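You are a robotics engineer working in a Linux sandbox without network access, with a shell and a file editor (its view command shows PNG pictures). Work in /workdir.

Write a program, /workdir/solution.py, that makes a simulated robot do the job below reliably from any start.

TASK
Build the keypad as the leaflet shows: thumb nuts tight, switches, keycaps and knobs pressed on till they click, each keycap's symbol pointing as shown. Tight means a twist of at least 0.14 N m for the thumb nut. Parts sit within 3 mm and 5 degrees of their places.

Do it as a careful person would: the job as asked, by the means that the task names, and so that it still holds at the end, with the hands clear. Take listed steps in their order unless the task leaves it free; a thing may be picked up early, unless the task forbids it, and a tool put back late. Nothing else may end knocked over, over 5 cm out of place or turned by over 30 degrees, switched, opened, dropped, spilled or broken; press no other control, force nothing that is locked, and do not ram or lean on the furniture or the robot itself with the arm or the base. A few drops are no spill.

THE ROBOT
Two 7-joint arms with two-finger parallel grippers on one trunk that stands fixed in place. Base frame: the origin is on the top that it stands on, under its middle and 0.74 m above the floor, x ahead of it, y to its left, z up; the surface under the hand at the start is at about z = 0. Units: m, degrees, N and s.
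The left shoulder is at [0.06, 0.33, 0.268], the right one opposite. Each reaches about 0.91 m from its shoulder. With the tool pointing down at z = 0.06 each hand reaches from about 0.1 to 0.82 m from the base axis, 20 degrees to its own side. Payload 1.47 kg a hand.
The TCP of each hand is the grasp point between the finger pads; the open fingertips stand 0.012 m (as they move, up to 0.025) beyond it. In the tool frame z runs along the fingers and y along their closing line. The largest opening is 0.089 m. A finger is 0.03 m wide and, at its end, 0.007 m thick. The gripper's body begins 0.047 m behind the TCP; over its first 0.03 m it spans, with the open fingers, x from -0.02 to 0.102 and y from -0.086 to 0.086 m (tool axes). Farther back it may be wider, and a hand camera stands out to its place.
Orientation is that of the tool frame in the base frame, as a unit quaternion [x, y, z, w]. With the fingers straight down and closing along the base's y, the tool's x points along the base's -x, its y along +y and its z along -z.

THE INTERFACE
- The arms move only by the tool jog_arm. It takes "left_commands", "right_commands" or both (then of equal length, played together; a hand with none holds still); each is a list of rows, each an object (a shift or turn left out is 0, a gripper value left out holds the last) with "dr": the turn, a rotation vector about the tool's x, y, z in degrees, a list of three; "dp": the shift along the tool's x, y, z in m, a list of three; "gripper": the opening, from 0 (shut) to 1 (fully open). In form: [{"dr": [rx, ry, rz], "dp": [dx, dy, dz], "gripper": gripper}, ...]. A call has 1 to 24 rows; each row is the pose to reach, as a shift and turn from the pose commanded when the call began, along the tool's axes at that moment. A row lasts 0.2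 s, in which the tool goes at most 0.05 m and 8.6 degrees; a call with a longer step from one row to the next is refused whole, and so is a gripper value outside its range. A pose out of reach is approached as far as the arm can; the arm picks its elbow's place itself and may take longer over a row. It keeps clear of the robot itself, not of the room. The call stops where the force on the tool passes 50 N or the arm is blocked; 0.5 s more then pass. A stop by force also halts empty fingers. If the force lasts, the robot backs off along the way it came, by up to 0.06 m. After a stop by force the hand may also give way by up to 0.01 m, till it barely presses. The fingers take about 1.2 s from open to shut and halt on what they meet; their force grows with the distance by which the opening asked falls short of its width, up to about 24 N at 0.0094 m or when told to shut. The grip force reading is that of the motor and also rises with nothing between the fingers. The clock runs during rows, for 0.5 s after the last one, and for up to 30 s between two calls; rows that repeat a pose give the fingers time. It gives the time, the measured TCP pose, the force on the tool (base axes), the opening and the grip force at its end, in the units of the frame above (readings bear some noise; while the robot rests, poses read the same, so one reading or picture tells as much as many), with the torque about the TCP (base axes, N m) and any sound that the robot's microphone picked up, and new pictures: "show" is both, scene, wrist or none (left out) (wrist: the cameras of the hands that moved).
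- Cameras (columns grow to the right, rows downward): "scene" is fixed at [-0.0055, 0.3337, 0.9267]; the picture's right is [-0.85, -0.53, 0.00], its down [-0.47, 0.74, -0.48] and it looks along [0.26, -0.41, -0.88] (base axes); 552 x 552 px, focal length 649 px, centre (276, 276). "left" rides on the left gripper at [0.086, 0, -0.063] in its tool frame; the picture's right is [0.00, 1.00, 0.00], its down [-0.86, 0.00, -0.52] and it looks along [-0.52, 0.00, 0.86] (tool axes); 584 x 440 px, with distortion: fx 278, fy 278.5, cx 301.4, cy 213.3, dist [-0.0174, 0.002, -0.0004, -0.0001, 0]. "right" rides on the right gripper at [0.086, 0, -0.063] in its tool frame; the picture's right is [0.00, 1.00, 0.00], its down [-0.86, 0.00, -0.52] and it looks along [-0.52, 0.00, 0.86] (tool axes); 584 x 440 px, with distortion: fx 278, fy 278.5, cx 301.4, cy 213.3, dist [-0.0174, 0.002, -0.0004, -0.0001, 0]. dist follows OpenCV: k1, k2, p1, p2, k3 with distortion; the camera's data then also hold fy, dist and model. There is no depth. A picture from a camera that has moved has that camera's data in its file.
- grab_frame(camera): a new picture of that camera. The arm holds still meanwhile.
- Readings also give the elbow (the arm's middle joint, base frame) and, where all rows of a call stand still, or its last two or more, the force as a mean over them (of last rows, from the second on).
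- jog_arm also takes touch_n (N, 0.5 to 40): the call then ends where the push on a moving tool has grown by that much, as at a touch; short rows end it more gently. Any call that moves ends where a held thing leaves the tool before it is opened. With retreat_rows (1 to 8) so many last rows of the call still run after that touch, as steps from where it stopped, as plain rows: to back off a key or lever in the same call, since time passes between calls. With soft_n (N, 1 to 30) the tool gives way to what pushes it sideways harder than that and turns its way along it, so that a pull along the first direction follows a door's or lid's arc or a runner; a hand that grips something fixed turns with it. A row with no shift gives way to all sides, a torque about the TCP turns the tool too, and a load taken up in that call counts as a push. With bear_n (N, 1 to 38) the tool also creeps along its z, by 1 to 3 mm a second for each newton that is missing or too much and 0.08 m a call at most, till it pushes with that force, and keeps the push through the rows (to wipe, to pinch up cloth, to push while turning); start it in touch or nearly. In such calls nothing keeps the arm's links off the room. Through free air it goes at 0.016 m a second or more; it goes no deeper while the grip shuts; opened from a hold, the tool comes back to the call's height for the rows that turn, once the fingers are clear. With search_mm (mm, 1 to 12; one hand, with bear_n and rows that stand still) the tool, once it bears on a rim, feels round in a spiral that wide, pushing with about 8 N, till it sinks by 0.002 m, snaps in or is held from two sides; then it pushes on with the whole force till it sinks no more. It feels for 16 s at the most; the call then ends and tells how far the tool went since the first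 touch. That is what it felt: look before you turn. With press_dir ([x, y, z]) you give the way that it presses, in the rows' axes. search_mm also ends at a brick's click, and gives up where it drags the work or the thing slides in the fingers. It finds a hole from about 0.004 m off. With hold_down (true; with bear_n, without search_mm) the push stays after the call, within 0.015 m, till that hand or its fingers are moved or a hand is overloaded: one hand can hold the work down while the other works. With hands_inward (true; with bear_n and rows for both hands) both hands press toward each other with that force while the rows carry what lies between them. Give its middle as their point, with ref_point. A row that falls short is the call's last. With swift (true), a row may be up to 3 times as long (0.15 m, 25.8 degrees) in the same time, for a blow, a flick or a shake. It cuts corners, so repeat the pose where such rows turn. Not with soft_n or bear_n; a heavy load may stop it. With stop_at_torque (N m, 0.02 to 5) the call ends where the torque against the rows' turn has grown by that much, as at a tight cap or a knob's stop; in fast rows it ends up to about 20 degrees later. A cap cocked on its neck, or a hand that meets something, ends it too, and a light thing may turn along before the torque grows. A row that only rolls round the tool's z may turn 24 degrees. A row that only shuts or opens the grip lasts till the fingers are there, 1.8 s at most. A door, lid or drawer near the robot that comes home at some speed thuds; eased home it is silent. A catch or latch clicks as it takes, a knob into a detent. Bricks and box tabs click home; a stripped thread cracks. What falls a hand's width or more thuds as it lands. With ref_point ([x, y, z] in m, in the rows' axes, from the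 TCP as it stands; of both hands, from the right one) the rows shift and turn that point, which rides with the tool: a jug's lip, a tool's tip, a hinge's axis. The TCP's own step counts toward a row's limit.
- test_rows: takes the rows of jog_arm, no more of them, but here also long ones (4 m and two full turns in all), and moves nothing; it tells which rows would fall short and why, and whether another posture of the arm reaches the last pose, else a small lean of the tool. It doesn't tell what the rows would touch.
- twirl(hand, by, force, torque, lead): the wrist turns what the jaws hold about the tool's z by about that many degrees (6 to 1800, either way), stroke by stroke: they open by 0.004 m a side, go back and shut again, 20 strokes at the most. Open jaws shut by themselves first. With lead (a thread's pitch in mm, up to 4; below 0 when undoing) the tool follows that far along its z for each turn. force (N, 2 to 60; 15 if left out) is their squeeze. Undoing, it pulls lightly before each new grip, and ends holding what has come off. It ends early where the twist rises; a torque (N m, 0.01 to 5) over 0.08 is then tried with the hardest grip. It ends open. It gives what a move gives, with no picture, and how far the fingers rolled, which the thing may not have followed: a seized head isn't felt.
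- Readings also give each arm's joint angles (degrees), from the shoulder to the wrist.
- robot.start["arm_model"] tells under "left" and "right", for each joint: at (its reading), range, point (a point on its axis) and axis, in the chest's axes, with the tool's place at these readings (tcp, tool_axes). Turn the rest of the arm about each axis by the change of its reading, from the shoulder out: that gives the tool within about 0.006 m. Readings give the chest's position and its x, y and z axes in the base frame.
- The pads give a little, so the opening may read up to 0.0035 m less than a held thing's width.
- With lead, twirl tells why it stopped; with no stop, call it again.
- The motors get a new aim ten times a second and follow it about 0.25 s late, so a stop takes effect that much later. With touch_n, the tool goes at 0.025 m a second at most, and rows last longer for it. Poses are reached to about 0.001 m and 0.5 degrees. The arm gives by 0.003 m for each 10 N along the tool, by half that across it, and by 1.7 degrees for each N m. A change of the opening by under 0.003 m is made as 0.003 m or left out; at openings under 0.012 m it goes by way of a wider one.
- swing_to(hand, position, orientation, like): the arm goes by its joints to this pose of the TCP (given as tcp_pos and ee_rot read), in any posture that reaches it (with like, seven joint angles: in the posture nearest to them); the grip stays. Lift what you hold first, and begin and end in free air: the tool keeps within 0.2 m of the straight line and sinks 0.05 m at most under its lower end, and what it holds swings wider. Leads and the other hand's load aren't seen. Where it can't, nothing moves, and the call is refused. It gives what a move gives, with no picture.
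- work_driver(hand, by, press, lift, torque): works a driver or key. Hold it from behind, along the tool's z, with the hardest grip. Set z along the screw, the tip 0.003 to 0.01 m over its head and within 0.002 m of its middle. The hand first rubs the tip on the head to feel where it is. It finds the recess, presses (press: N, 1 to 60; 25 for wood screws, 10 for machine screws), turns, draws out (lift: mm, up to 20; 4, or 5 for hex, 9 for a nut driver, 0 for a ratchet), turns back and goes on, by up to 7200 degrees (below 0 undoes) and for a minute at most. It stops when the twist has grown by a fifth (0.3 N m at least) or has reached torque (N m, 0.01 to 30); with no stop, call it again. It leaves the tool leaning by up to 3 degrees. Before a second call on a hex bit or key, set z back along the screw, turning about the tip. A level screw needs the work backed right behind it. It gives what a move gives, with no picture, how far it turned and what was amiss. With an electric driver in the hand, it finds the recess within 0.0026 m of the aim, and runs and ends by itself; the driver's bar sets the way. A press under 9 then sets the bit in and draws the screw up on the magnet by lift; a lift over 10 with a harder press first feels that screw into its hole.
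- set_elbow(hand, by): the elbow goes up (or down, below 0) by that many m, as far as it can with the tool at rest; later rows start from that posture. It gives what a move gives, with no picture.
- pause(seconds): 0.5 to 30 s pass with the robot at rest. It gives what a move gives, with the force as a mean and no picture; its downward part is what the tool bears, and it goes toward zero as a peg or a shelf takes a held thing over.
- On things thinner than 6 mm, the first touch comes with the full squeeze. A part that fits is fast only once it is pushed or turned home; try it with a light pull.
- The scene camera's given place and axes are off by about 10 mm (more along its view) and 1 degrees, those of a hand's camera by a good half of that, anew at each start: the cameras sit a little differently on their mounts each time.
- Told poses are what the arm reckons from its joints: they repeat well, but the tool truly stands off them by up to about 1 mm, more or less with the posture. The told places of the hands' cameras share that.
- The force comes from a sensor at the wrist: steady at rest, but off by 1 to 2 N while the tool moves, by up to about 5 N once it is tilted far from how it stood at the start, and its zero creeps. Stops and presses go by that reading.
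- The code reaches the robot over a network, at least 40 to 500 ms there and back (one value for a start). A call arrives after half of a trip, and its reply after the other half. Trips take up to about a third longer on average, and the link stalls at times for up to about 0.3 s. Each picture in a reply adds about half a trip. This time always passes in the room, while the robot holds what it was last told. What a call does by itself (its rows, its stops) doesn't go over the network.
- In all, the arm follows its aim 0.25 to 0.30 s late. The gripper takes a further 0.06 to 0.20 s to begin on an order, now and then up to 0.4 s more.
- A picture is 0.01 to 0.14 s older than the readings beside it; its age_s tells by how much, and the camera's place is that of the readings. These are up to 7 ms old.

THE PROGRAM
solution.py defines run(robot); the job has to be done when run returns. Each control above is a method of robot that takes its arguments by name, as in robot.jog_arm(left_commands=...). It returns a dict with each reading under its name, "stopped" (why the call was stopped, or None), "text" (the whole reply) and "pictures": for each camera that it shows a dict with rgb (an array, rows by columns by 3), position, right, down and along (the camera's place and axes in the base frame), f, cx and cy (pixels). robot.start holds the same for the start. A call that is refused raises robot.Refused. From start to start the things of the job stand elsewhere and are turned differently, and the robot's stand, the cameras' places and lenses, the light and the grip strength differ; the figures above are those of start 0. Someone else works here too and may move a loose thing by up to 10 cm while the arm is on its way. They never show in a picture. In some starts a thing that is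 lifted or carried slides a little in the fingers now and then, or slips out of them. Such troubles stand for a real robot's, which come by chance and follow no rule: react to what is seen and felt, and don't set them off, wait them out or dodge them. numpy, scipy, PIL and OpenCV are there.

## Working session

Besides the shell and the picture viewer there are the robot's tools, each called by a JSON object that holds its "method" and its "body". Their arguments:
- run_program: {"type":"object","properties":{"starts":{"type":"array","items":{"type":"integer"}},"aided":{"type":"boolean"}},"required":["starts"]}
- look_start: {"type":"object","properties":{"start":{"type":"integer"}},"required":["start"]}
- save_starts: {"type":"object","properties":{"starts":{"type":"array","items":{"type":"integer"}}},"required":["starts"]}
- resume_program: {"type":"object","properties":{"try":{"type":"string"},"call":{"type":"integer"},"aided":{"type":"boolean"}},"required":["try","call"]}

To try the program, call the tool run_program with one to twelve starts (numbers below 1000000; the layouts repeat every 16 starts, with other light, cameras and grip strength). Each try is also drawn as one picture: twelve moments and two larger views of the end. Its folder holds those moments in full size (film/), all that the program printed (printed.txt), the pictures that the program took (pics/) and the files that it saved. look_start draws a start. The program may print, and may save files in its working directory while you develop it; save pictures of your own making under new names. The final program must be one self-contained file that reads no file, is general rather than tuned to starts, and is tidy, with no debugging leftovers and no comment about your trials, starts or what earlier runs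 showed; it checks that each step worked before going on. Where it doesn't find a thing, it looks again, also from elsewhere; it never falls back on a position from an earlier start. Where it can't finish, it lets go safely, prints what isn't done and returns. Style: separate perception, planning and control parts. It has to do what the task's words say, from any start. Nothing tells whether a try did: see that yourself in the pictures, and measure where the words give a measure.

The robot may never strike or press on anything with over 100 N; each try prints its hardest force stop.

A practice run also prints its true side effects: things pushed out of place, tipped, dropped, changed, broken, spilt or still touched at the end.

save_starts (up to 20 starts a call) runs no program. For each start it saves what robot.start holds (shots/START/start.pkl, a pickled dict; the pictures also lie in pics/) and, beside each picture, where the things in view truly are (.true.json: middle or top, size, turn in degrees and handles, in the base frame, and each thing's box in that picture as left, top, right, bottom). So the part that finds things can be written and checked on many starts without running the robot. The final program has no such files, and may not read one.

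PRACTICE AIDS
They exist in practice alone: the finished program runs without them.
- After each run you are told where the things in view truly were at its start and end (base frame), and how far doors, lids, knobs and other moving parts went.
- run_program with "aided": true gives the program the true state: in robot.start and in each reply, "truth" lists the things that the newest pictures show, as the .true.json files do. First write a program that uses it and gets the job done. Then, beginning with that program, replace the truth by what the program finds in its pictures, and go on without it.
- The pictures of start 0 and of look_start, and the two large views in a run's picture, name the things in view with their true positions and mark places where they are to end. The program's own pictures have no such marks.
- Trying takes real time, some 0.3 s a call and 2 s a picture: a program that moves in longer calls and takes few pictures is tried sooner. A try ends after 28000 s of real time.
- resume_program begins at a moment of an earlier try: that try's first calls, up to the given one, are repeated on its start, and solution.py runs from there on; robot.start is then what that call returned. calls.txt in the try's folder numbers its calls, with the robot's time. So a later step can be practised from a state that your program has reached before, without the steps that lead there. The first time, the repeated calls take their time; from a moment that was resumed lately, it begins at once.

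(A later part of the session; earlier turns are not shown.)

View /workdir/v/scenes0.png

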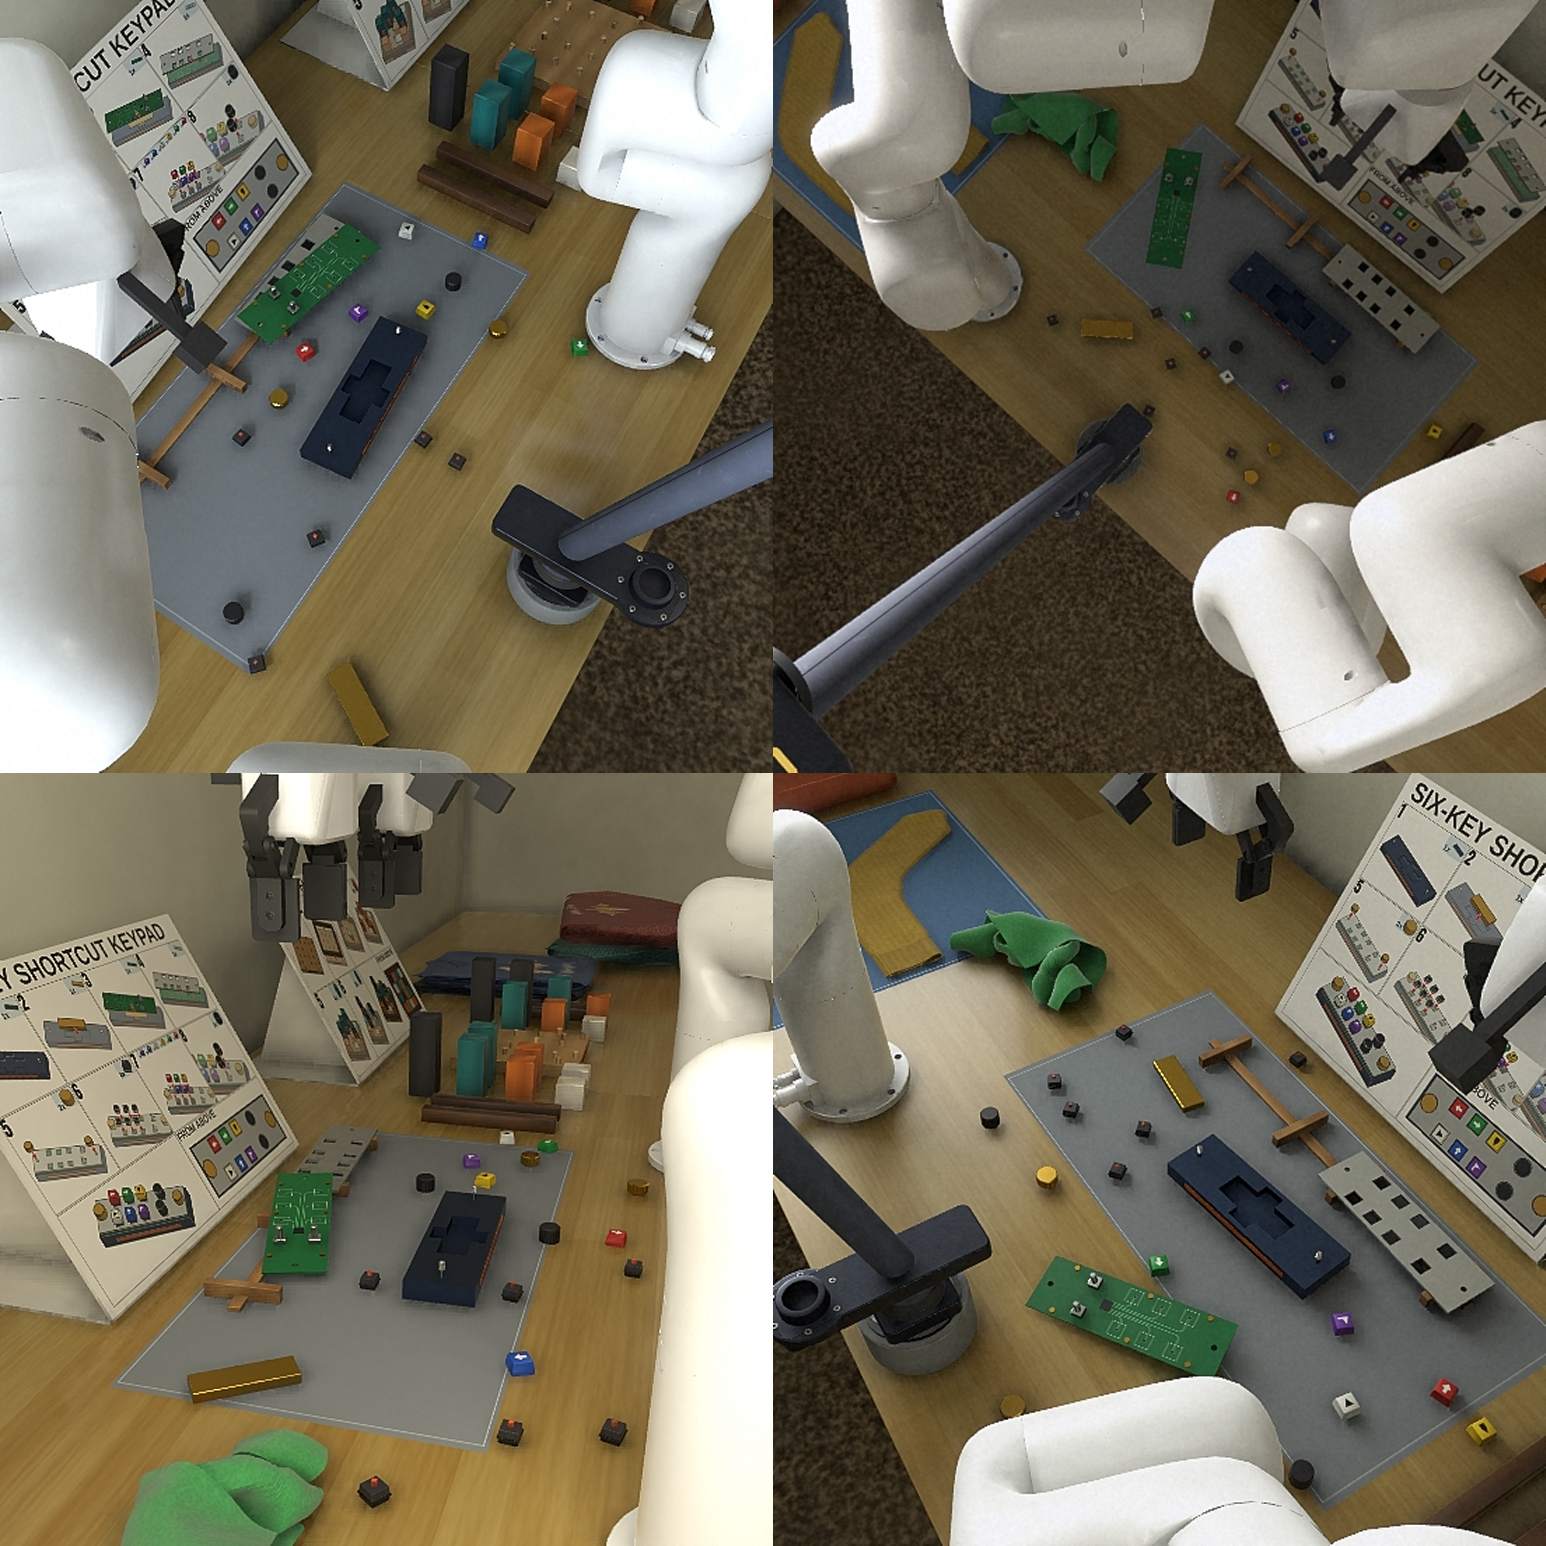

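View /workdir/v/scenes1.png

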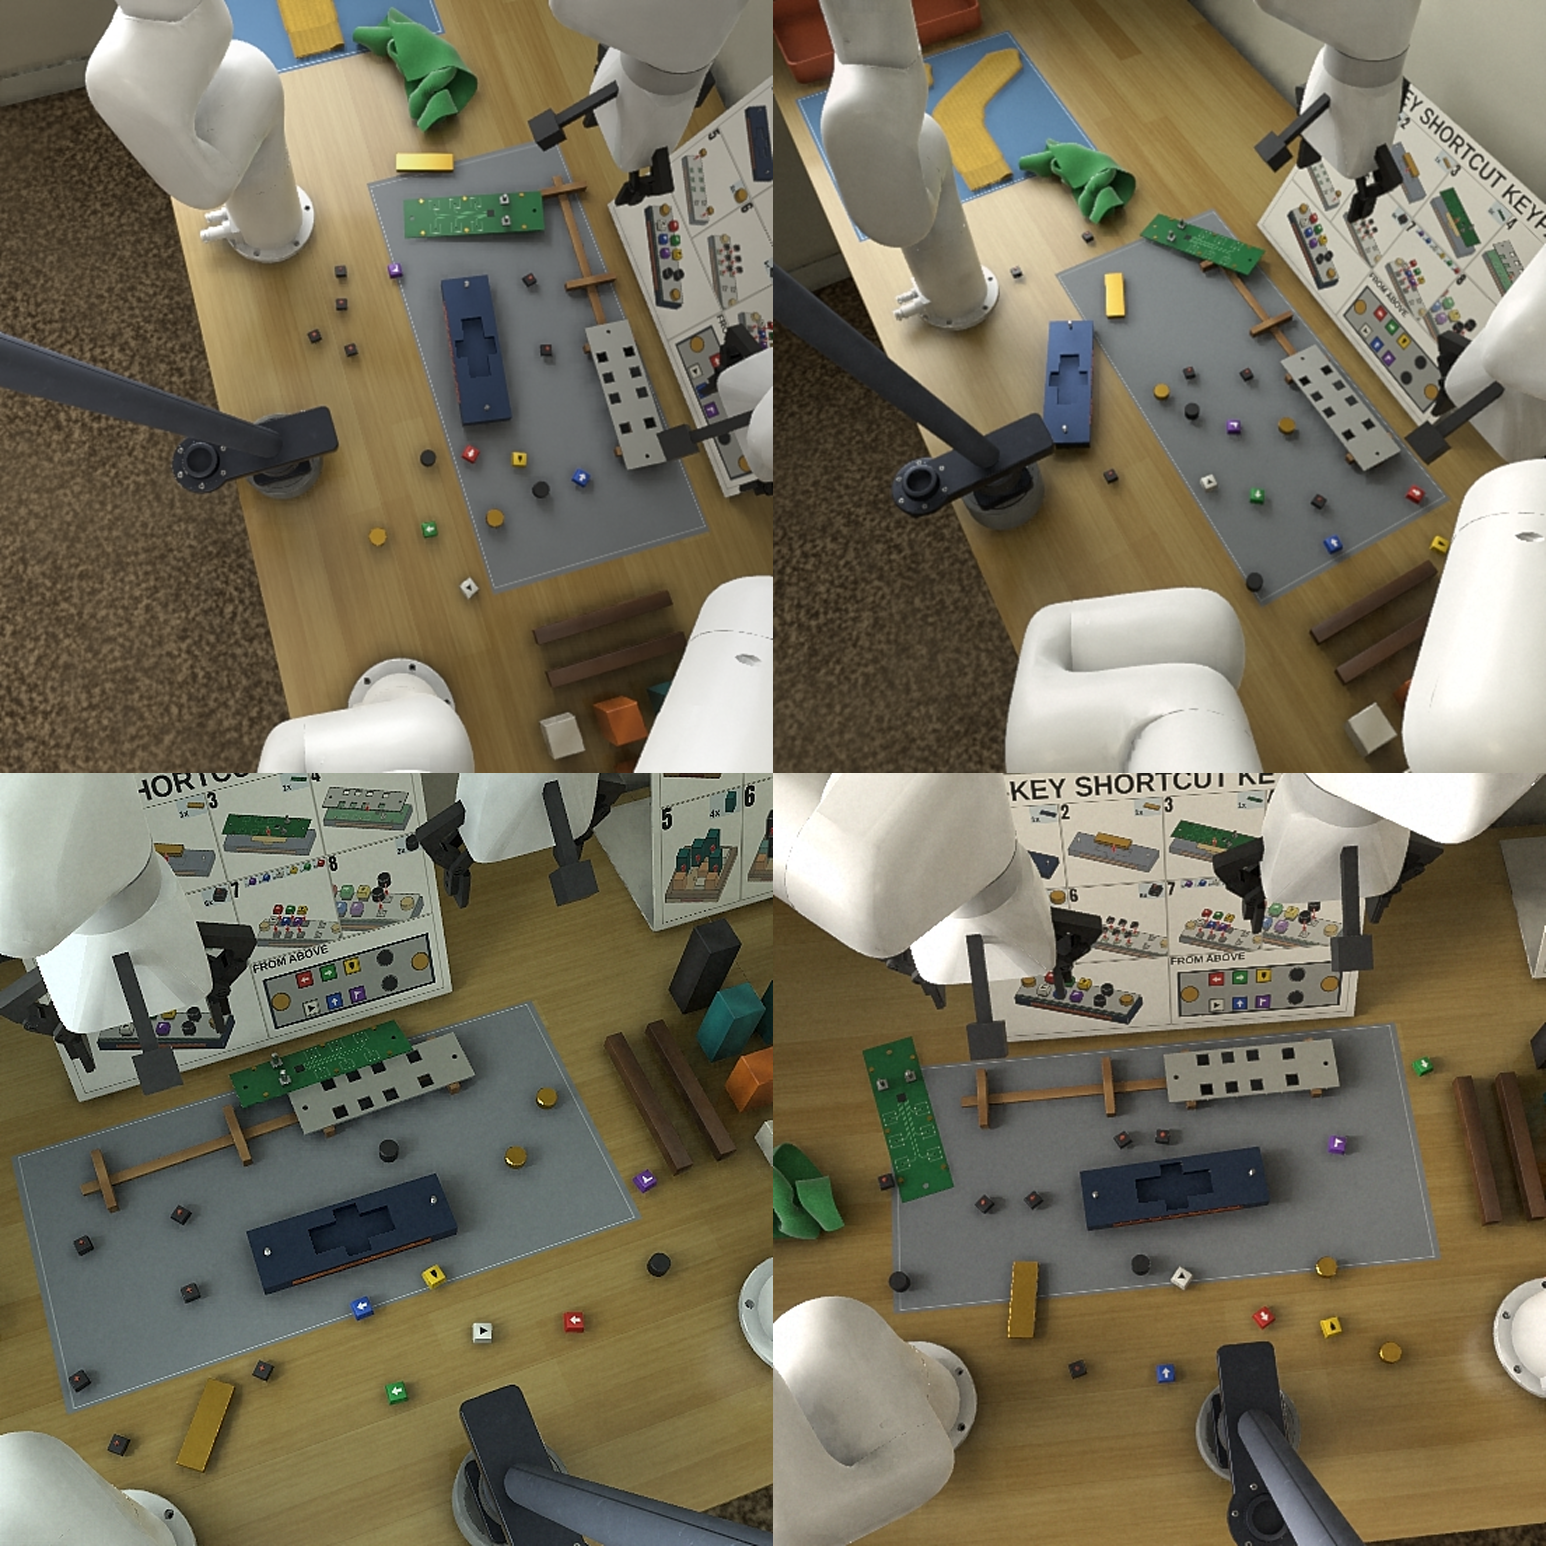

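View /workdir/v/scenes2.png

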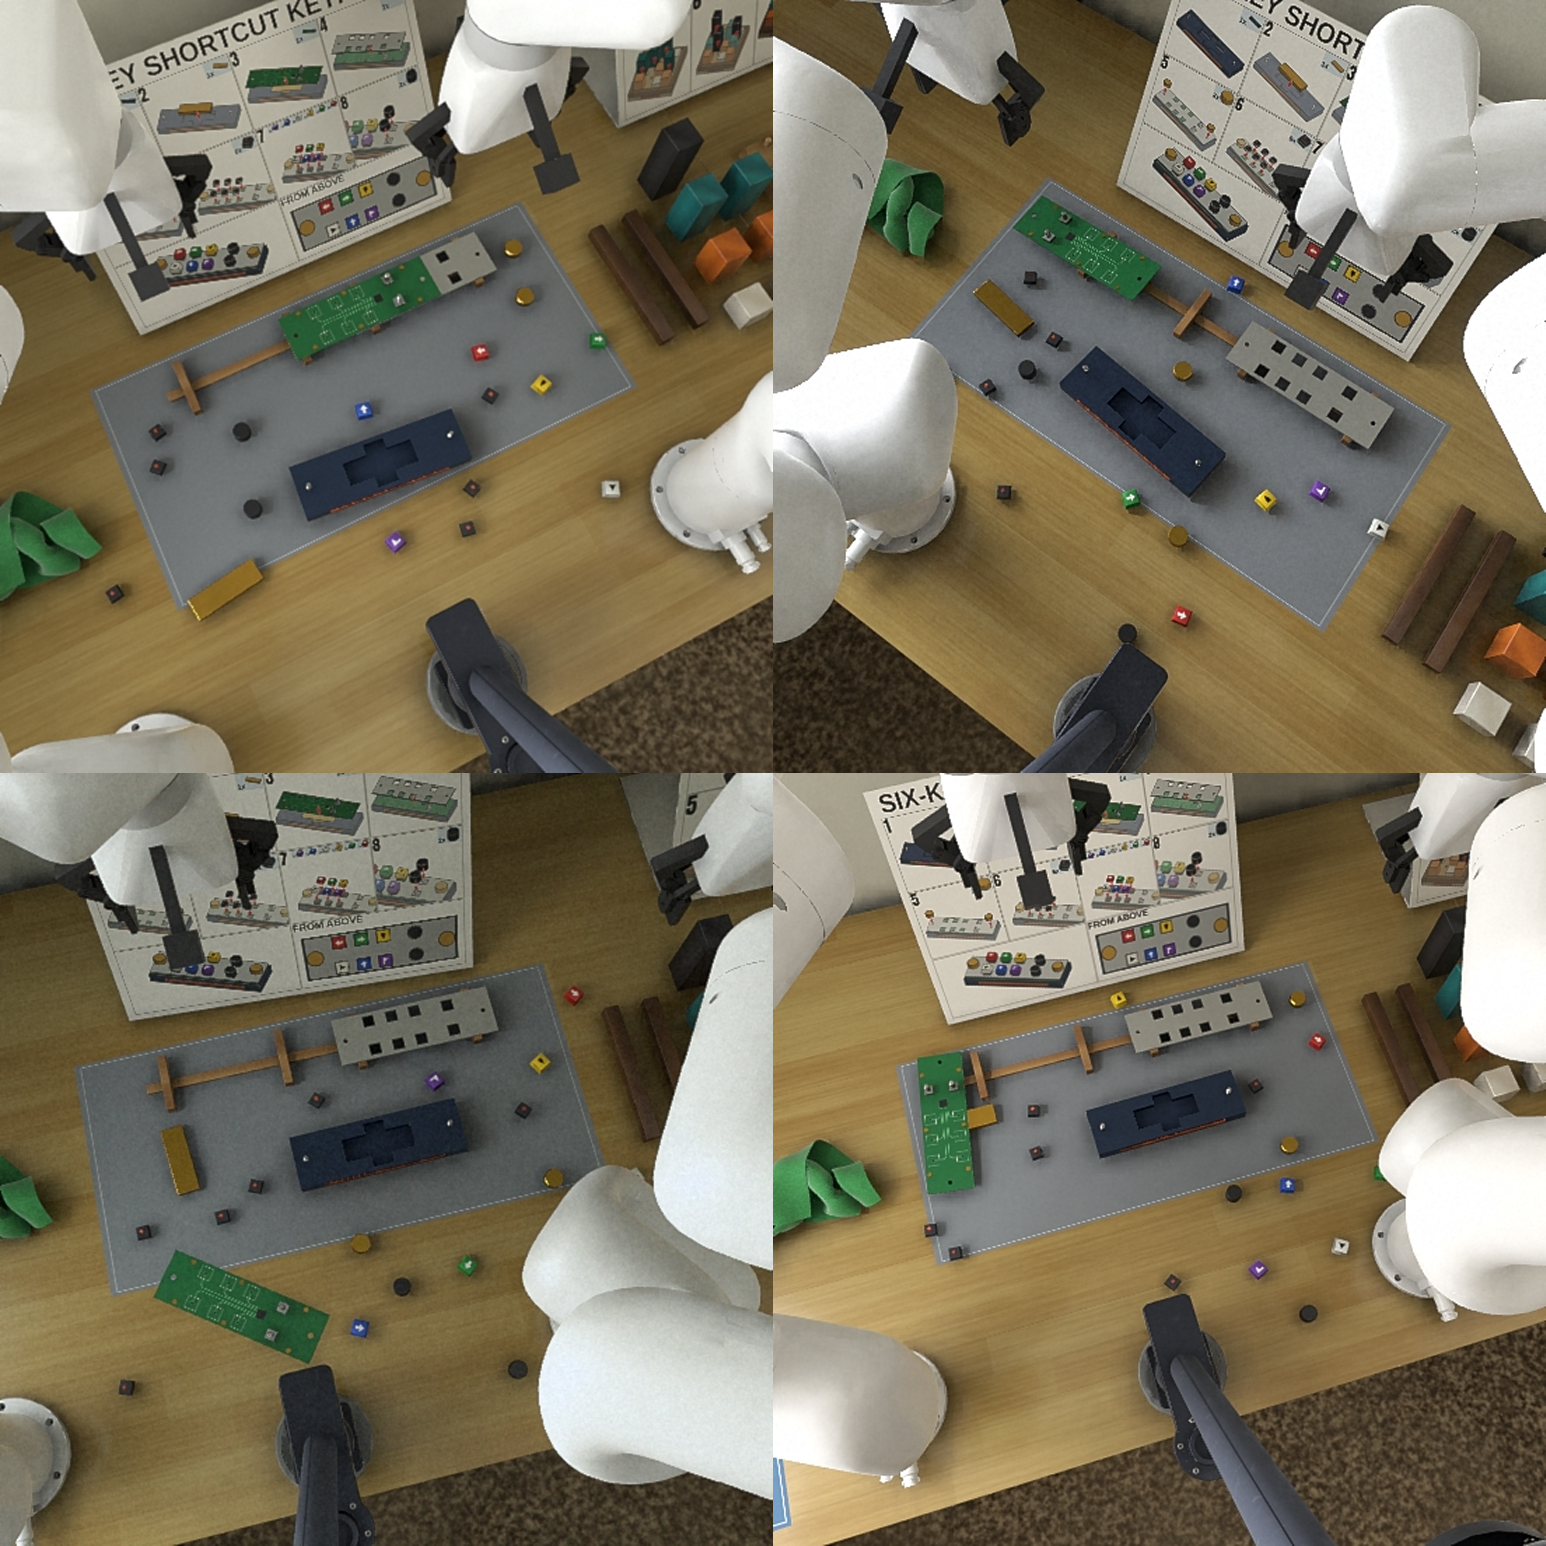

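View /workdir/v/scenes3.png

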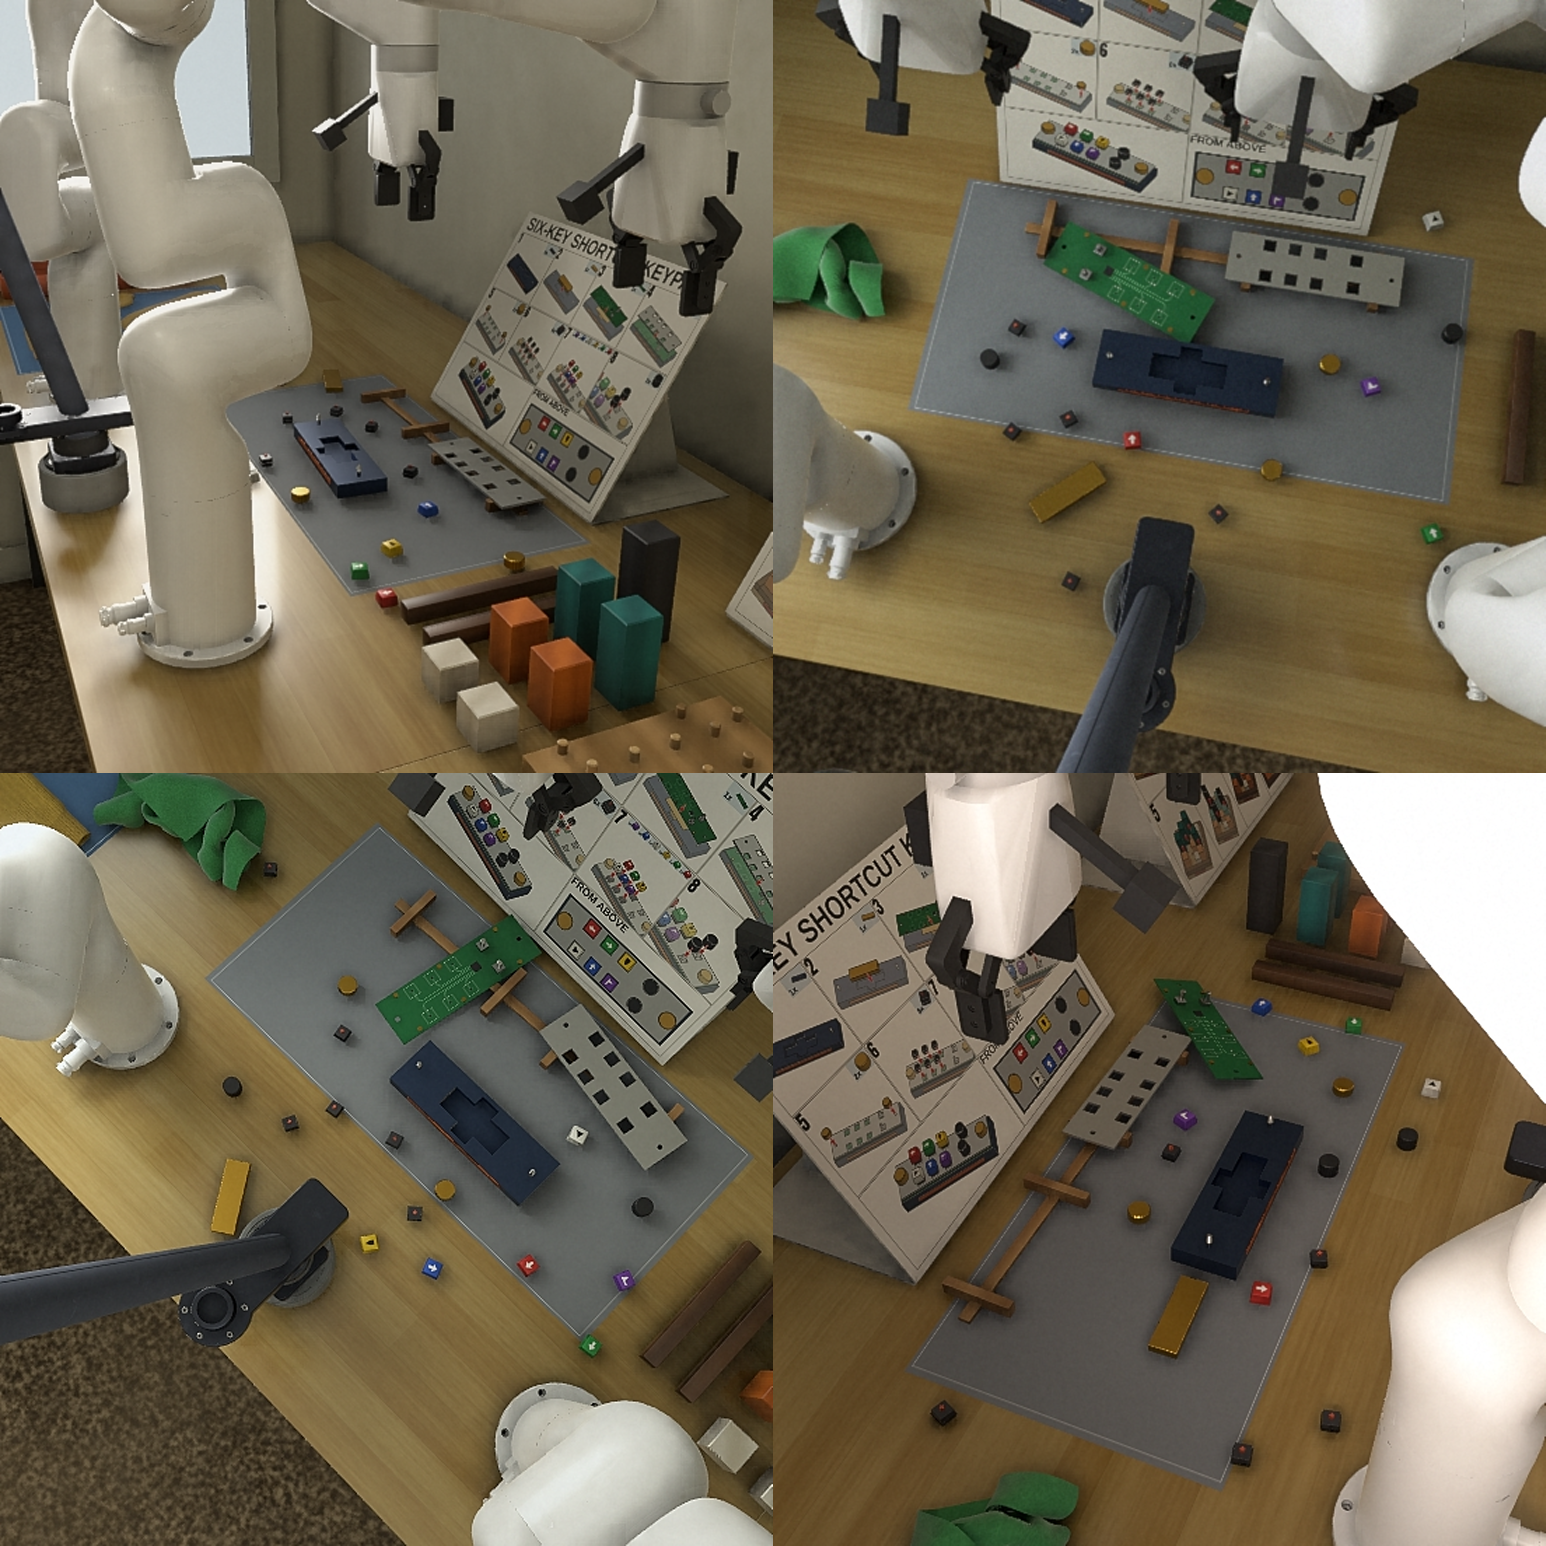

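```bash
cd /workdir; python3 -c "
import json,pickle
for s in range(16):
    th={}
    for c in ['scene','left','right']:
        for t in json.load(open(f'shots/{s}/pics/000_{c}.true.json'))['things']:
            th[(t['name'],tuple(t['centre']))]=t
    d=pickle.load(open(f'shots/{s}/start.pkl','rb'))
    print('==',s,len(th),d['left_tcp_pos'],d['right_tcp_pos'],d['chest position'],d['arm_model']['left']['point'][0], d['pictures']['left']['f'],d['pictures']['left']['rgb'].shape,d['pictures']['scene']['position'])
    for k,t in th.items():
        if t['name'] in('keypad case','brass weight','circuit board','switch plate') or t['tilt']!=0: print('   ',t['name'],t['centre'],t['yaw'],t['tilt'],t['foot_top_z'])
    if s==3: print(set((t['name'],tuple(t['size'])) for t in th.values()))
"
```

```text
== 0 16 [0.3713, 0.1242, 0.3003] [0.3058, -0.6464, 0.2821] [-0.0, 0.0, 0.2681] [0.06, 0.33, 0.0] 278.0 (440, 584, 3) [-0.0055  0.3337  0.9267]
    keypad case [0.28, -0.07, 0.017] -84.0 0 [0.0, 0.035]
    brass weight [0.102, 0.217, 0.005] -28.0 0 [0.0, 0.009]
    circuit board [0.421, -0.162, 0.027] 80.0 0 [0.017, 0.036]
    switch plate [0.44, -0.163, 0.016] -89.0 0 [0.014, 0.017]
== 1 16 [0.4628, -0.0038, 0.3409] [0.433, -0.3678, 0.321] [-0.0, 0.0, 0.2679] [0.06, 0.33, 0.0] 278.0 (440, 584, 3) [ 0.0872 -0.0607  1.045 ]
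    keypad case [0.349, -0.055, 0.017] -90.0 0 [0.0, 0.035]
    brass weight [0.136, 0.133, 0.005] 129.0 0 [0.0, 0.009]
    circuit board [0.35, 0.186, 0.01] 32.0 0 [0.0, 0.019]
    switch plate [0.452, -0.149, 0.016] -91.0 0 [0.014, 0.017]
== 2 16 [0.3678, 0.1341, 0.3301] [0.3738, -0.1185, 0.3193] [0.0001, -0.0, 0.268] [0.06, 0.33, 0.0] 278.0 (440, 584, 3) [0.1196 0.8173 0.4347]
    keypad case [0.283, -0.031, 0.017] -88.0 0 [0.0, 0.035]
    brass weight [0.391, 0.22, 0.005] 35.0 0 [0.0, 0.009]
    circuit board [0.439, -0.032, 0.023] 107.0 5 [0.005, 0.042]
    switch plate [0.46, -0.198, 0.016] -86.0 0 [0.014, 0.017]
== 3 16 [0.3789, 0.0985, 0.3051] [0.3801, -0.2638, 0.3243] [0.0001, 0.0001, 0.268] [0.06, 0.33, 0.0] 278.0 (440, 584, 3) [-0.0566 -0.5067  0.7955]
    keypad case [0.328, -0.062, 0.017] -83.0 0 [0.0, 0.035]
    brass weight [0.363, 0.132, 0.005] -98.0 0 [0.0, 0.009]
    circuit board [0.162, -0.097, 0.02] 121.0 7 [0.0, 0.04]
    switch plate [0.435, -0.155, 0.016] -90.0 0 [0.014, 0.017]
{('red keycap', (0.018, 0.018, 0.011)), ('white keycap', (0.018, 0.018, 0.011)), ('green keycap', (0.018, 0.018, 0.011)), ('switch plate', (0.19, 0.058, 0.003)), ('key switch', (0.016, 0.016, 0.015)), ('brass weight', (0.08, 0.026, 0.009)), ('circuit board', (0.19, 0.058, 0.019)), ('keypad case', (0.196, 0.062, 0.035)), ('thumb nut', (0.021, 0.022, 0.013)), ('yellow keycap', (0.018, 0.018, 0.011))}
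== 4 16 [0.4327, 0.1648, 0.2539] [0.4389, -0.147, 0.257] [-0.0, 0.0002, 0.2678] [0.06, 0.33, 0.0] 278.0 (440, 584, 3) [ 0.0914 -0.2     0.9721]
    keypad case [0.276, 0.072, 0.017] -99.0 0 [0.0, 0.035]
    brass weight [0.292, 0.356, 0.005] 164.0 0 [0.0, 0.009]
    circuit board [0.331, 0.259, 0.017] -14.0 4 [0.0, 0.033]
    switch plate [0.443, -0.039, 0.016] -94.0 0 [0.014, 0.017]
== 5 16 [0.462, 0.0205, 0.2919] [0.4046, -0.3018, 0.2606] [0.0001, 0.0, 0.268] [0.06, 0.33, 0.0] 278.0 (440, 584, 3) [-0.0192 -0.4589  0.9092]
    keypad case [0.14, 0.106, 0.017] 63.0 0 [0.0, 0.035]
    brass weight [0.265, 0.214, 0.005] -115.0 0 [0.0, 0.009]
    circuit board [0.426, 0.238, 0.02] 120.0 6 [0.0, 0.039]
    switch plate [0.436, -0.105, 0.016] -90.0 0 [0.014, 0.017]
== 6 16 [0.3538, 0.1686, 0.3277] [0.4367, -0.1533, 0.2847] [0.0002, 0.0001, 0.2679] [0.06, 0.33, 0.0] 278.0 (440, 584, 3) [-0.0957  0.1483  0.9429]
    keypad case [0.283, 0.049, 0.017] -91.0 0 [0.0, 0.035]
    brass weight [0.152, 0.232, 0.005] -37.0 0 [0.0, 0.009]
    circuit board [0.483, 0.017, 0.019] 92.0 20 [0.0, 0.037]
    switch plate [0.432, -0.034, 0.016] -88.0 0 [0.014, 0.017]
== 7 16 [0.3474, 0.1811, 0.333] [0.3837, -0.0776, 0.3433] [0.0, 0.0001, 0.2679] [0.06, 0.33, 0.0] 278.0 (440, 584, 3) [-0.053   0.085   1.0332]
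    keypad case [0.259, 0.045, 0.017] -87.0 0 [0.0, 0.035]
    brass weight [0.156, 0.214, 0.005] 172.0 0 [0.0, 0.009]
    circuit board [0.374, 0.331, 0.01] 13.0 0 [0.0, 0.019]
    switch plate [0.385, -0.055, 0.016] -90.0 0 [0.014, 0.017]
== 8 16 [0.4764, 0.1207, 0.2682] [0.4137, -0.2078, 0.2821] [0.0, -0.0001, 0.268] [0.06, 0.33, 0.0] 278.0 (440, 584, 3) [0.0308 0.0951 0.9597]
    keypad case [0.252, -0.016, 0.017] -96.0 0 [0.0, 0.035]
    brass weight [0.203, 0.194, 0.005] -82.0 0 [0.0, 0.009]
    circuit board [0.435, -0.078, 0.027] -90.0 0 [0.017, 0.036]
    switch plate [0.435, -0.154, 0.016] -90.0 0 [0.014, 0.017]
== 9 16 [0.3584, 0.3868, 0.3269] [0.4606, 0.0479, 0.2417] [0.0, 0.0002, 0.2681] [0.06, 0.33, 0.0] 278.0 (440, 584, 3) [ 0.0197 -0.0629  0.9972]
    keypad case [0.284, 0.161, 0.017] -96.0 0 [0.0, 0.035]
    brass weight [0.307, 0.379, 0.005] -99.0 0 [0.0, 0.009]
    circuit board [0.426, 0.347, 0.022] 88.0 7 [0.0, 0.044]
    switch plate [0.428, 0.029, 0.016] -90.0 0 [0.014, 0.017]
== 10 16 [0.4629, -0.0037, 0.3293] [0.3653, -0.4491, 0.3282] [0.0001, -0.0, 0.2682] [0.06, 0.33, 0.0] 278.0 (440, 584, 3) [ 0.0401 -0.0649  0.988 ]
    keypad case [0.304, -0.13, 0.017] -89.0 0 [0.0, 0.035]
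    brass weight [0.341, 0.097, 0.005] 5.0 0 [0.0, 0.009]
    circuit board [0.161, 0.061, 0.01] -126.0 0 [0.0, 0.019]
    switch plate [0.435, -0.205, 0.016] -90.0 0 [0.014, 0.017]
== 11 16 [0.4615, 0.0259, 0.3456] [0.3956, -0.3855, 0.2889] [-0.0002, -0.0001, 0.2679] [0.06, 0.33, 0.0] 278.0 (440, 584, 3) [-0.0555  0.0583  0.9634]
    keypad case [0.315, -0.074, 0.017] -89.0 0 [0.0, 0.035]
    brass weight [0.379, 0.177, 0.005] -90.0 0 [0.0, 0.009]
    circuit board [0.385, 0.201, 0.019] -7.0 0 [0.009, 0.028]
    switch plate [0.435, -0.155, 0.016] -90.0 0 [0.014, 0.017]
== 12 16 [0.3899, -0.0359, 0.3249] [0.4651, -0.43, 0.3135] [0.0001, -0.0001, 0.2681] [0.06, 0.33, 0.0] 278.0 (440, 584, 3) [-0.1264 -1.1762  0.565 ]
    keypad case [0.305, -0.033, 0.017] -93.0 0 [0.0, 0.035]
    brass weight [0.4, 0.241, 0.005] 74.0 0 [0.0, 0.009]
    circuit board [0.18, 0.19, 0.01] -121.0 0 [0.0, 0.019]
    switch plate [0.448, -0.15, 0.016] -89.0 0 [0.014, 0.017]
== 13 16 [0.3896, 0.2504, 0.2829] [0.3886, -0.0516, 0.285] [-0.0001, -0.0, 0.2679] [0.06, 0.33, 0.0] 278.0 (440, 584, 3) [-0.0424 -0.031   0.9853]
    keypad case [0.245, 0.01, 0.017] -90.0 0 [0.0, 0.035]
    brass weight [0.098, 0.111, 0.005] -47.0 0 [0.0, 0.009]
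    circuit board [0.336, 0.095, 0.018] 69.0 9 [0.0, 0.037]
    switch plate [0.386, -0.106, 0.016] -90.0 0 [0.014, 0.017]
== 14 16 [0.3771, 0.1063, 0.3308] [0.4189, -0.1966, 0.2602] [0.0001, -0.0001, 0.2681] [0.06, 0.33, 0.0] 278.0 (440, 584, 3) [ 0.0098 -0.1467  0.9647]
    keypad case [0.245, -0.037, 0.017] -91.0 0 [0.0, 0.035]
    brass weight [0.003, 0.092, 0.005] -146.0 0 [0.0, 0.009]
    circuit board [0.356, 0.092, 0.014] -11.0 2 [0.0, 0.028]
    switch plate [0.38, -0.116, 0.016] -101.0 0 [0.014, 0.017]
== 15 16 [0.4011, 0.2306, 0.3337] [0.4294, -0.1724, 0.3026] [0.0, -0.0, 0.2679] [0.06, 0.33, 0.0] 278.0 (440, 584, 3) [0.0886 0.7217 0.7438]
    keypad case [0.295, 0.06, 0.017] -90.0 0 [0.0, 0.035]
    brass weight [0.295, 0.214, 0.005] -88.0 0 [0.0, 0.009]
    circuit board [0.415, -0.165, 0.018] -47.0 18 [0.0, 0.036]
    switch plate [0.452, -0.036, 0.016] -92.0 0 [0.014, 0.017]
```

```bash
cd /workdir; mkdir -p exp; cat > exp/base.py <<'EOF'
import numpy as np, cv2, time, os, pickle
from scipy.spatial.transform import Rotation as Rot
R0=np.diag([-1.,1,-1])
def Rz(d): return Rot.from_euler('z',d,degrees=True).as_matrix()
def Ry(d): return Rot.from_euler('y',d,degrees=True).as_matrix()
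def Rx(d): return Rot.from_euler('x',d,degrees=True).as_matrix()
def down(yaw=0,pitch=0): return Rz(yaw)@Ry(-pitch)@R0
class B:
    def __init__(s,robot):
        s.r=robot; s.last=robot.start; s.log=[]
    def pose(s,h):
        return np.array(s.last[h+'_tcp_pos']),Rot.from_quat(s.last[h+'_ee_rot']).as_matrix()
    def rows(s,h,p,R,g=None,step=0.045,hold=0):
        p0,Ra=s.pose(h)
        dp=Ra.T@(np.array(p)-p0); dr=Rot.from_matrix(Ra.T@R).as_rotvec(degrees=True)
        n=int(max(1,np.ceil(np.linalg.norm(dp)/step),np.ceil(np.linalg.norm(dr)/8.3)))
        rows=[dict(dp=(dp*(i+1)/n).tolist(),dr=(dr*(i+1)/n).tolist()) for i in range(n)]
        rows+=[dict(rows[-1]) for _ in range(hold)]
        if g is not None:
            for r in rows: r['gripper']=g
        return rows
    def move(s,h,p,R,g=None,step=0.045,hold=0,verbose=True,**kw):
        while True:
            rows=s.rows(h,p,R,g,step,hold)
            s.last=s.r.jog_arm(**{h+'_commands':rows[:24]},**kw)
            if len(rows)<=24 or s.last['stopped']: break
        if verbose: s.say(h,p,R)
        return s.last
    def say(s,h,p=None,R=None,tag=''):
        L=s.last; q,Q=s.pose(h)
        e='' if p is None else f"err {np.round((q-p)*1e3,1)} {np.round(Rot.from_matrix(Q@R.T).as_rotvec(degrees=True),2)}"
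        print(tag,h,'t',L['t'],'p',L[h+'_tcp_pos'],e,'F',L[h+'_wrist_force'],'w',L[h+'_grip_width'],L[h+'_finger_force'],'stop',L['stopped'],{k:v for k,v in L.items() if 'sound' in k})
    def grip(s,h,g):
        s.last=s.r.jog_arm(**{h+'_commands':[dict(gripper=g)]}); s.say(h,tag='grip'); return s.last
    def shot(s,h,name):
        r=s.r.grab_frame(camera=h)
        pic=r['pictures'][h]
        d=dict(pic=pic,name=name,hand=h,truth=r.get('truth'))
        if h!='scene':
            d['p'],d['R']=s.pose(h); d['w']=s.last[h+'_grip_width']
        s.log.append(d)
        return r
    def save(s,name='log.pkl'):
        pickle.dump(s.log,open(name,'wb'))
    def look(s,h,target,dist,R,name,g=None):
        along=R@np.array([-0.517,0,0.856]); cam=np.array(target)-dist*along
        s.move(h,cam-R@np.array([0.086,0,-0.063]),R,g)
        return s.shot(h,name)
EOF
cat exp/base.py > solution.py; cat >> solution.py <<'EOF'
def run(robot):
    b=B(robot); print(os.getcwd()); print([m for m in dir(robot) if not m.startswith('_')])
    print(robot.start.get('truth'))
    h='left'
    R=down(0,25)
    for y in (0.04,-0.07,-0.18):
        b.look(h,(0.60,y,0.16),0.2,R,'leaf')
    print(b.last['text'])
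    for y in (-0.18,0.03):
        r=b.look(h,(0.54,y,0.06),0.17,R,'leaf')
    print(r.keys(), r['text'])
    b.move(h,(0.35,0,0.15),down())
    for n,t in [('case',(0.28,-0.07,0.02)),('board',(0.421,-0.162,0.02))]:
        b.look(h,t,0.17,down(),n)
    b.look(h,(0.43,-0.11,0.025),0.145,down(0,20),'enc')
    b.look(h,(0.365,0.02,0.005),0.15,down(),'sw')
    b.look(h,(0.33,-0.2,0.005),0.16,down(),'caps')
    b.save()
EOF
```

```text
(no output)
```

{"method": "run_program", "body": {"starts": [0], "aided": true}}

```text
start 0: the program ran to its end; ended at 21 s after 21 calls; force stops 0; side effects: none; picture: runs/002_start0/film.png
truly, at the start (base frame, m): keypad case middle [0.28, -0.07, 0.017], turned -84.0 degrees; brass weight middle [0.102, 0.217, 0.005], turned -28.0 degrees; circuit board middle [0.421, -0.162, 0.027], turned 80.0 degrees; switch plate middle [0.44, -0.163, 0.016], turned -89.0 degrees; thumb nut middle [0.362, -0.013, 0.007], turned 139.0 degrees; thumb nut middle [0.197, -0.23, 0.007], turned 1.0 degrees; key switch middle [0.369, 0.048, 0.008], turned -96.0 degrees; key switch middle [0.151, -0.056, 0.008], turned 3.0 degrees; key switch middle [0.375, 0.257, 0.008], turned -97.0 degrees; key switch middle [0.196, -0.059, 0.008], turned -4.0 degrees; key switch middle [0.207, 0.239, 0.008], turned -131.0 degrees; key switch middle [0.232, 0.101, 0.008], turned 145.0 degrees; red keycap middle [0.374, -0.082, 0.006], turned 68.0 degrees; green keycap middle [0.104, -0.261, 0.006], turned 126.0 degrees; yellow keycap middle [0.286, -0.21, 0.006], turned 85.0 degrees; white keycap middle [0.369, -0.3, 0.006], turned 14.0 degrees
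truly, at the end (base frame, m): keypad case middle [0.28, -0.07, 0.017], turned -84.0 degrees; circuit board middle [0.421, -0.162, 0.027], turned 80.0 degrees; switch plate middle [0.44, -0.163, 0.016], turned -89.0 degrees; thumb nut middle [0.362, -0.013, 0.007], turned 139.0 degrees; thumb nut middle [0.197, -0.23, 0.007], turned 1.0 degrees; key switch middle [0.375, 0.257, 0.008], turned -97.0 degrees; key switch middle [0.207, 0.239, 0.008], turned -131.0 degrees; red keycap middle [0.374, -0.082, 0.006], turned 68.0 degrees; green keycap middle [0.104, -0.261, 0.006], turned 126.0 degrees; yellow keycap middle [0.286, -0.21, 0.006], turned 85.0 degrees; white keycap middle [0.369, -0.3, 0.006], turned 14.0 degrees; blue keycap middle [0.282, -0.336, 0.006], turned -161.0 degrees; purple keycap middle [0.352, -0.162, 0.006], turned -103.0 degrees; dial knob middle [0.256, 0.211, 0.008], turned 68.0 degrees; dial knob middle [0.277, -0.261, 0.008], turned 143.0 degrees; ribbed parts rest middle [0.438, -0.048, 0.007], turned -89.0 degrees
.011]}, {'name': 'yellow keycap', 'centre': [0.286, -0.21, 0.006], 'size': [0.018, 0.018, 0.011], 'yaw': 85.0, 'tilt': 0, 'foot_top_z': [0.0, 0.011]}, {'name': 'white keycap', 'centre': [0.369, -0.3, 0.006], 'size': [0.018, 0.018, 0.011], 'yaw': 14.0, 'tilt': 0, 'foot_top_z': [0.0, 0.011]}]
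 left t 1.7 p [0.5383, 0.04, 0.2509] err [-0.2  0.   0.2] [0.06 0.4  0.25] F [0.3, -0.2, 0.1] w 0.0888 0.0 stop None {}
 left t 3.4 p [0.5381, -0.0706, 0.2512] err [-0.4 -0.6  0.5] [ 0.02 -0.18 -0.11] F [0.2, -0.4, 0.3] w 0.0888 0.0 stop None {}
 left t 5.1 p [0.5388, -0.1795, 0.2507] err [ 0.3  0.5 -0. ] [ 0.   -0.18  0.  ] F [-0.2, 0.1, -0.5] w 0.0888 0.0 stop None {}
t: 5.1
left_tcp_pos: [0.5388, -0.1795, 0.2507]
left_ee_rot: [0.0, 0.976, 0.0, 0.218]
left_wrist_force: [-0.2, 0.1, -0.5]
left_torque: [-0.02, -0.06, -0.01]
left_grip_width: 0.0888
left_finger_force: 0.0
left_joint angles: [63.1, 34.9, -15.8, 72.7, -12.3, 57.8, -123.6]
left_elbow: [0.1682, 0.1499, 0.479]
right_tcp_pos: [0.3057, -0.6463, 0.2821]
right_ee_rot: [0.0, 1.0, -0.001, 0.0]
right_wrist_force: [-0.2, 0.2, 0.0]
right_torque: [-0.02, -0.02, 0.0]
right_grip_width: 0.0888
right_finger_force: 0.0
right_joint angles: [-75.0, -16.1, 20.3, 123.5, 5.8, 71.6, 122.8]
right_elbow: [0.069, -0.2931, 0.5629]
left joints allow a turn about the tool's z of: [60.0, -330.0]
chest position: [-0.0, 0.0, 0.2681]
chest axes: [[1.0, 0.0, 0.0], [0.0, 1.0, 0.0], [0.0, 0.0, 1.0]]
 left t 6.9 p [0.5033, -0.1804, 0.1341] err [-0.1 -0.4  0.1] [-0.11 -0.41 -0.02] F [-0.1, 0.3, 0.0] w 0.0888 0.0 stop None {}
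 left t 9.1 p [0.5032, 0.0302, 0.1336] err [-0.2  0.2 -0.4] [-0.06  0.18 -0.25] F [-0.4, -0.5, -0.1] w 0.0888 0.1 stop None {}
dict_keys(['stopped', 'text', 'taken', 'truth', 'pictures']) taken
 left t 11.1 p [0.3502, 0.0002, 0.1507] err [0.2 0.2 0.7] [0.   0.11 0.11] F [0.0, 0.3, -0.6] w 0.0888 0.0 stop None {}
 left t 12.5 p [0.2783, -0.0703, 0.1027] err [ 0.2 -0.3  0.2] [0.23 0.11 0.23] F [0.6, -0.2, -0.3] w 0.0888 0.2 stop None {}
 left t 14.4 p [0.4194, -0.1629, 0.1021] err [ 0.3 -0.9 -0.4] [0.11 0.34 0.11] F [0.0, -0.4, -0.5] w 0.0888 0.0 stop None {}
 left t 16.2 p [0.4192, -0.1095, 0.0868] err [-0.3  0.5  0.6] [-0.19 -0.28 -0.27] F [0.8, 0.4, -0.4] w 0.0888 0.1 stop None {}
 left t 18.2 p [0.373, 0.0204, 0.0699] err [-0.4  0.4 -0.5] [-0.23 -0.11 -0.11] F [0.0, 0.3, -0.1] w 0.0888 0.1 stop None {}
 left t 20.4 p [0.3341, -0.201, 0.0777] err [ 0.8 -1.  -1.3] [0.34 0.   0.  ] F [0.5, 0.1, -0.1] w 0.0888 0.0 stop None {}
```

```bash
cd /workdir; ls -R runs/002_start0 | head -60; head -c 600 runs/002_start0/printed.txt; cat runs/002_start0/calls.txt | cut -c1-150 | head -5
cat > exp/mont.py <<'EOF'
import sys,cv2,numpy as np
def mont(ims,cols,out=None):
    h=max(i.shape[0] for i in ims); w=max(i.shape[1] for i in ims)
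    ims=[cv2.copyMakeBorder(i,0,h-i.shape[0],0,w-i.shape[1],cv2.BORDER_CONSTANT) for i in ims]
    while len(ims)%cols: ims.append(np.zeros_like(ims[0]))
    m=np.vstack([np.hstack(ims[i:i+cols]) for i in range(0,len(ims),cols)])
    if out: cv2.imwrite(out,m)
    return m
def up(i,s): return cv2.resize(i,None,fx=s,fy=s,interpolation=cv2.INTER_CUBIC)
EOF
```

```text
runs/002_start0:
calls.txt
film
film.png
log.pkl
pics
printed.txt
solution.py

runs/002_start0/film:
00_0s.png
01_0s.png
02_5s.png
03_5s.png
04_5s.png
05_11s.png
06_11s.png
07_16s.png
08_16s.png
09_16s.png
10_21s.png
11_21s.png

runs/002_start0/pics:
000_left.json
000_left.png
000_right.json
000_right.png
000_scene.json
000_scene.png
002_left.json
002_left.png
004_left.json
004_left.png
007_left.json
007_left.png
009_left.json
009_left.png
011_left.json
011_left.png
015_left.json
015_left.png
017_left.json
017_left.png
020_left.json
020_left.png
022_left.json
022_left.png
024_left.json
024_left.png
/workdir/runs/002_start0
['Refused', 'start']
[{'name': 'keypad case', 'centre': [0.28, -0.07, 0.017], 'size': [0.196, 0.062, 0.035], 'yaw': -84.0, 'tilt': 0, 'foot_top_z': [0.0, 0.035]}, {'name': 'brass weight', 'centre': [0.102, 0.217, 0.005], 'size': [0.08, 0.026, 0.009], 'yaw': -28.0, 'tilt': 0, 'foot_top_z': [0.0, 0.009]}, {'name': 'circuit board', 'centre': [0.421, -0.162, 0.027], 'size': [0.19, 0.058, 0.019], 'yaw': 80.0, 'tilt': 0, 'foot_top_z': [0.017, 0.036]}, {'name': 'switch plate', 'centre': [0.44, -0.163, 0.016], 'size': [0.19, 0.058, 0.003], 'yaw': -89.0, 'tilt': 0, 'foot_top_z'1 1.7 s jog_arm
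2 1.9 s grab_frame
3 3.4 s jog_arm
4 3.6 s grab_frame
5 5.1 s jog_arm
```

```bash
cd /workdir; python3 -c "
import sys; sys.path.insert(0,'exp')
from mont import *
import pickle
L=pickle.load(open('runs/002_start0/log.pkl','rb'))
I=[cv2.rotate(d['pic']['rgb'][:,:,::-1].copy(),cv2.ROTATE_180) for d in L]
mont([up(i,1.6) for i in (I[0],I[2],I[4],I[3])],2,'v/a.png')
mont([up(i[80:],1.6) for i in I[5:]],2,'v/b.png')
"
```

```text
(no output)
```

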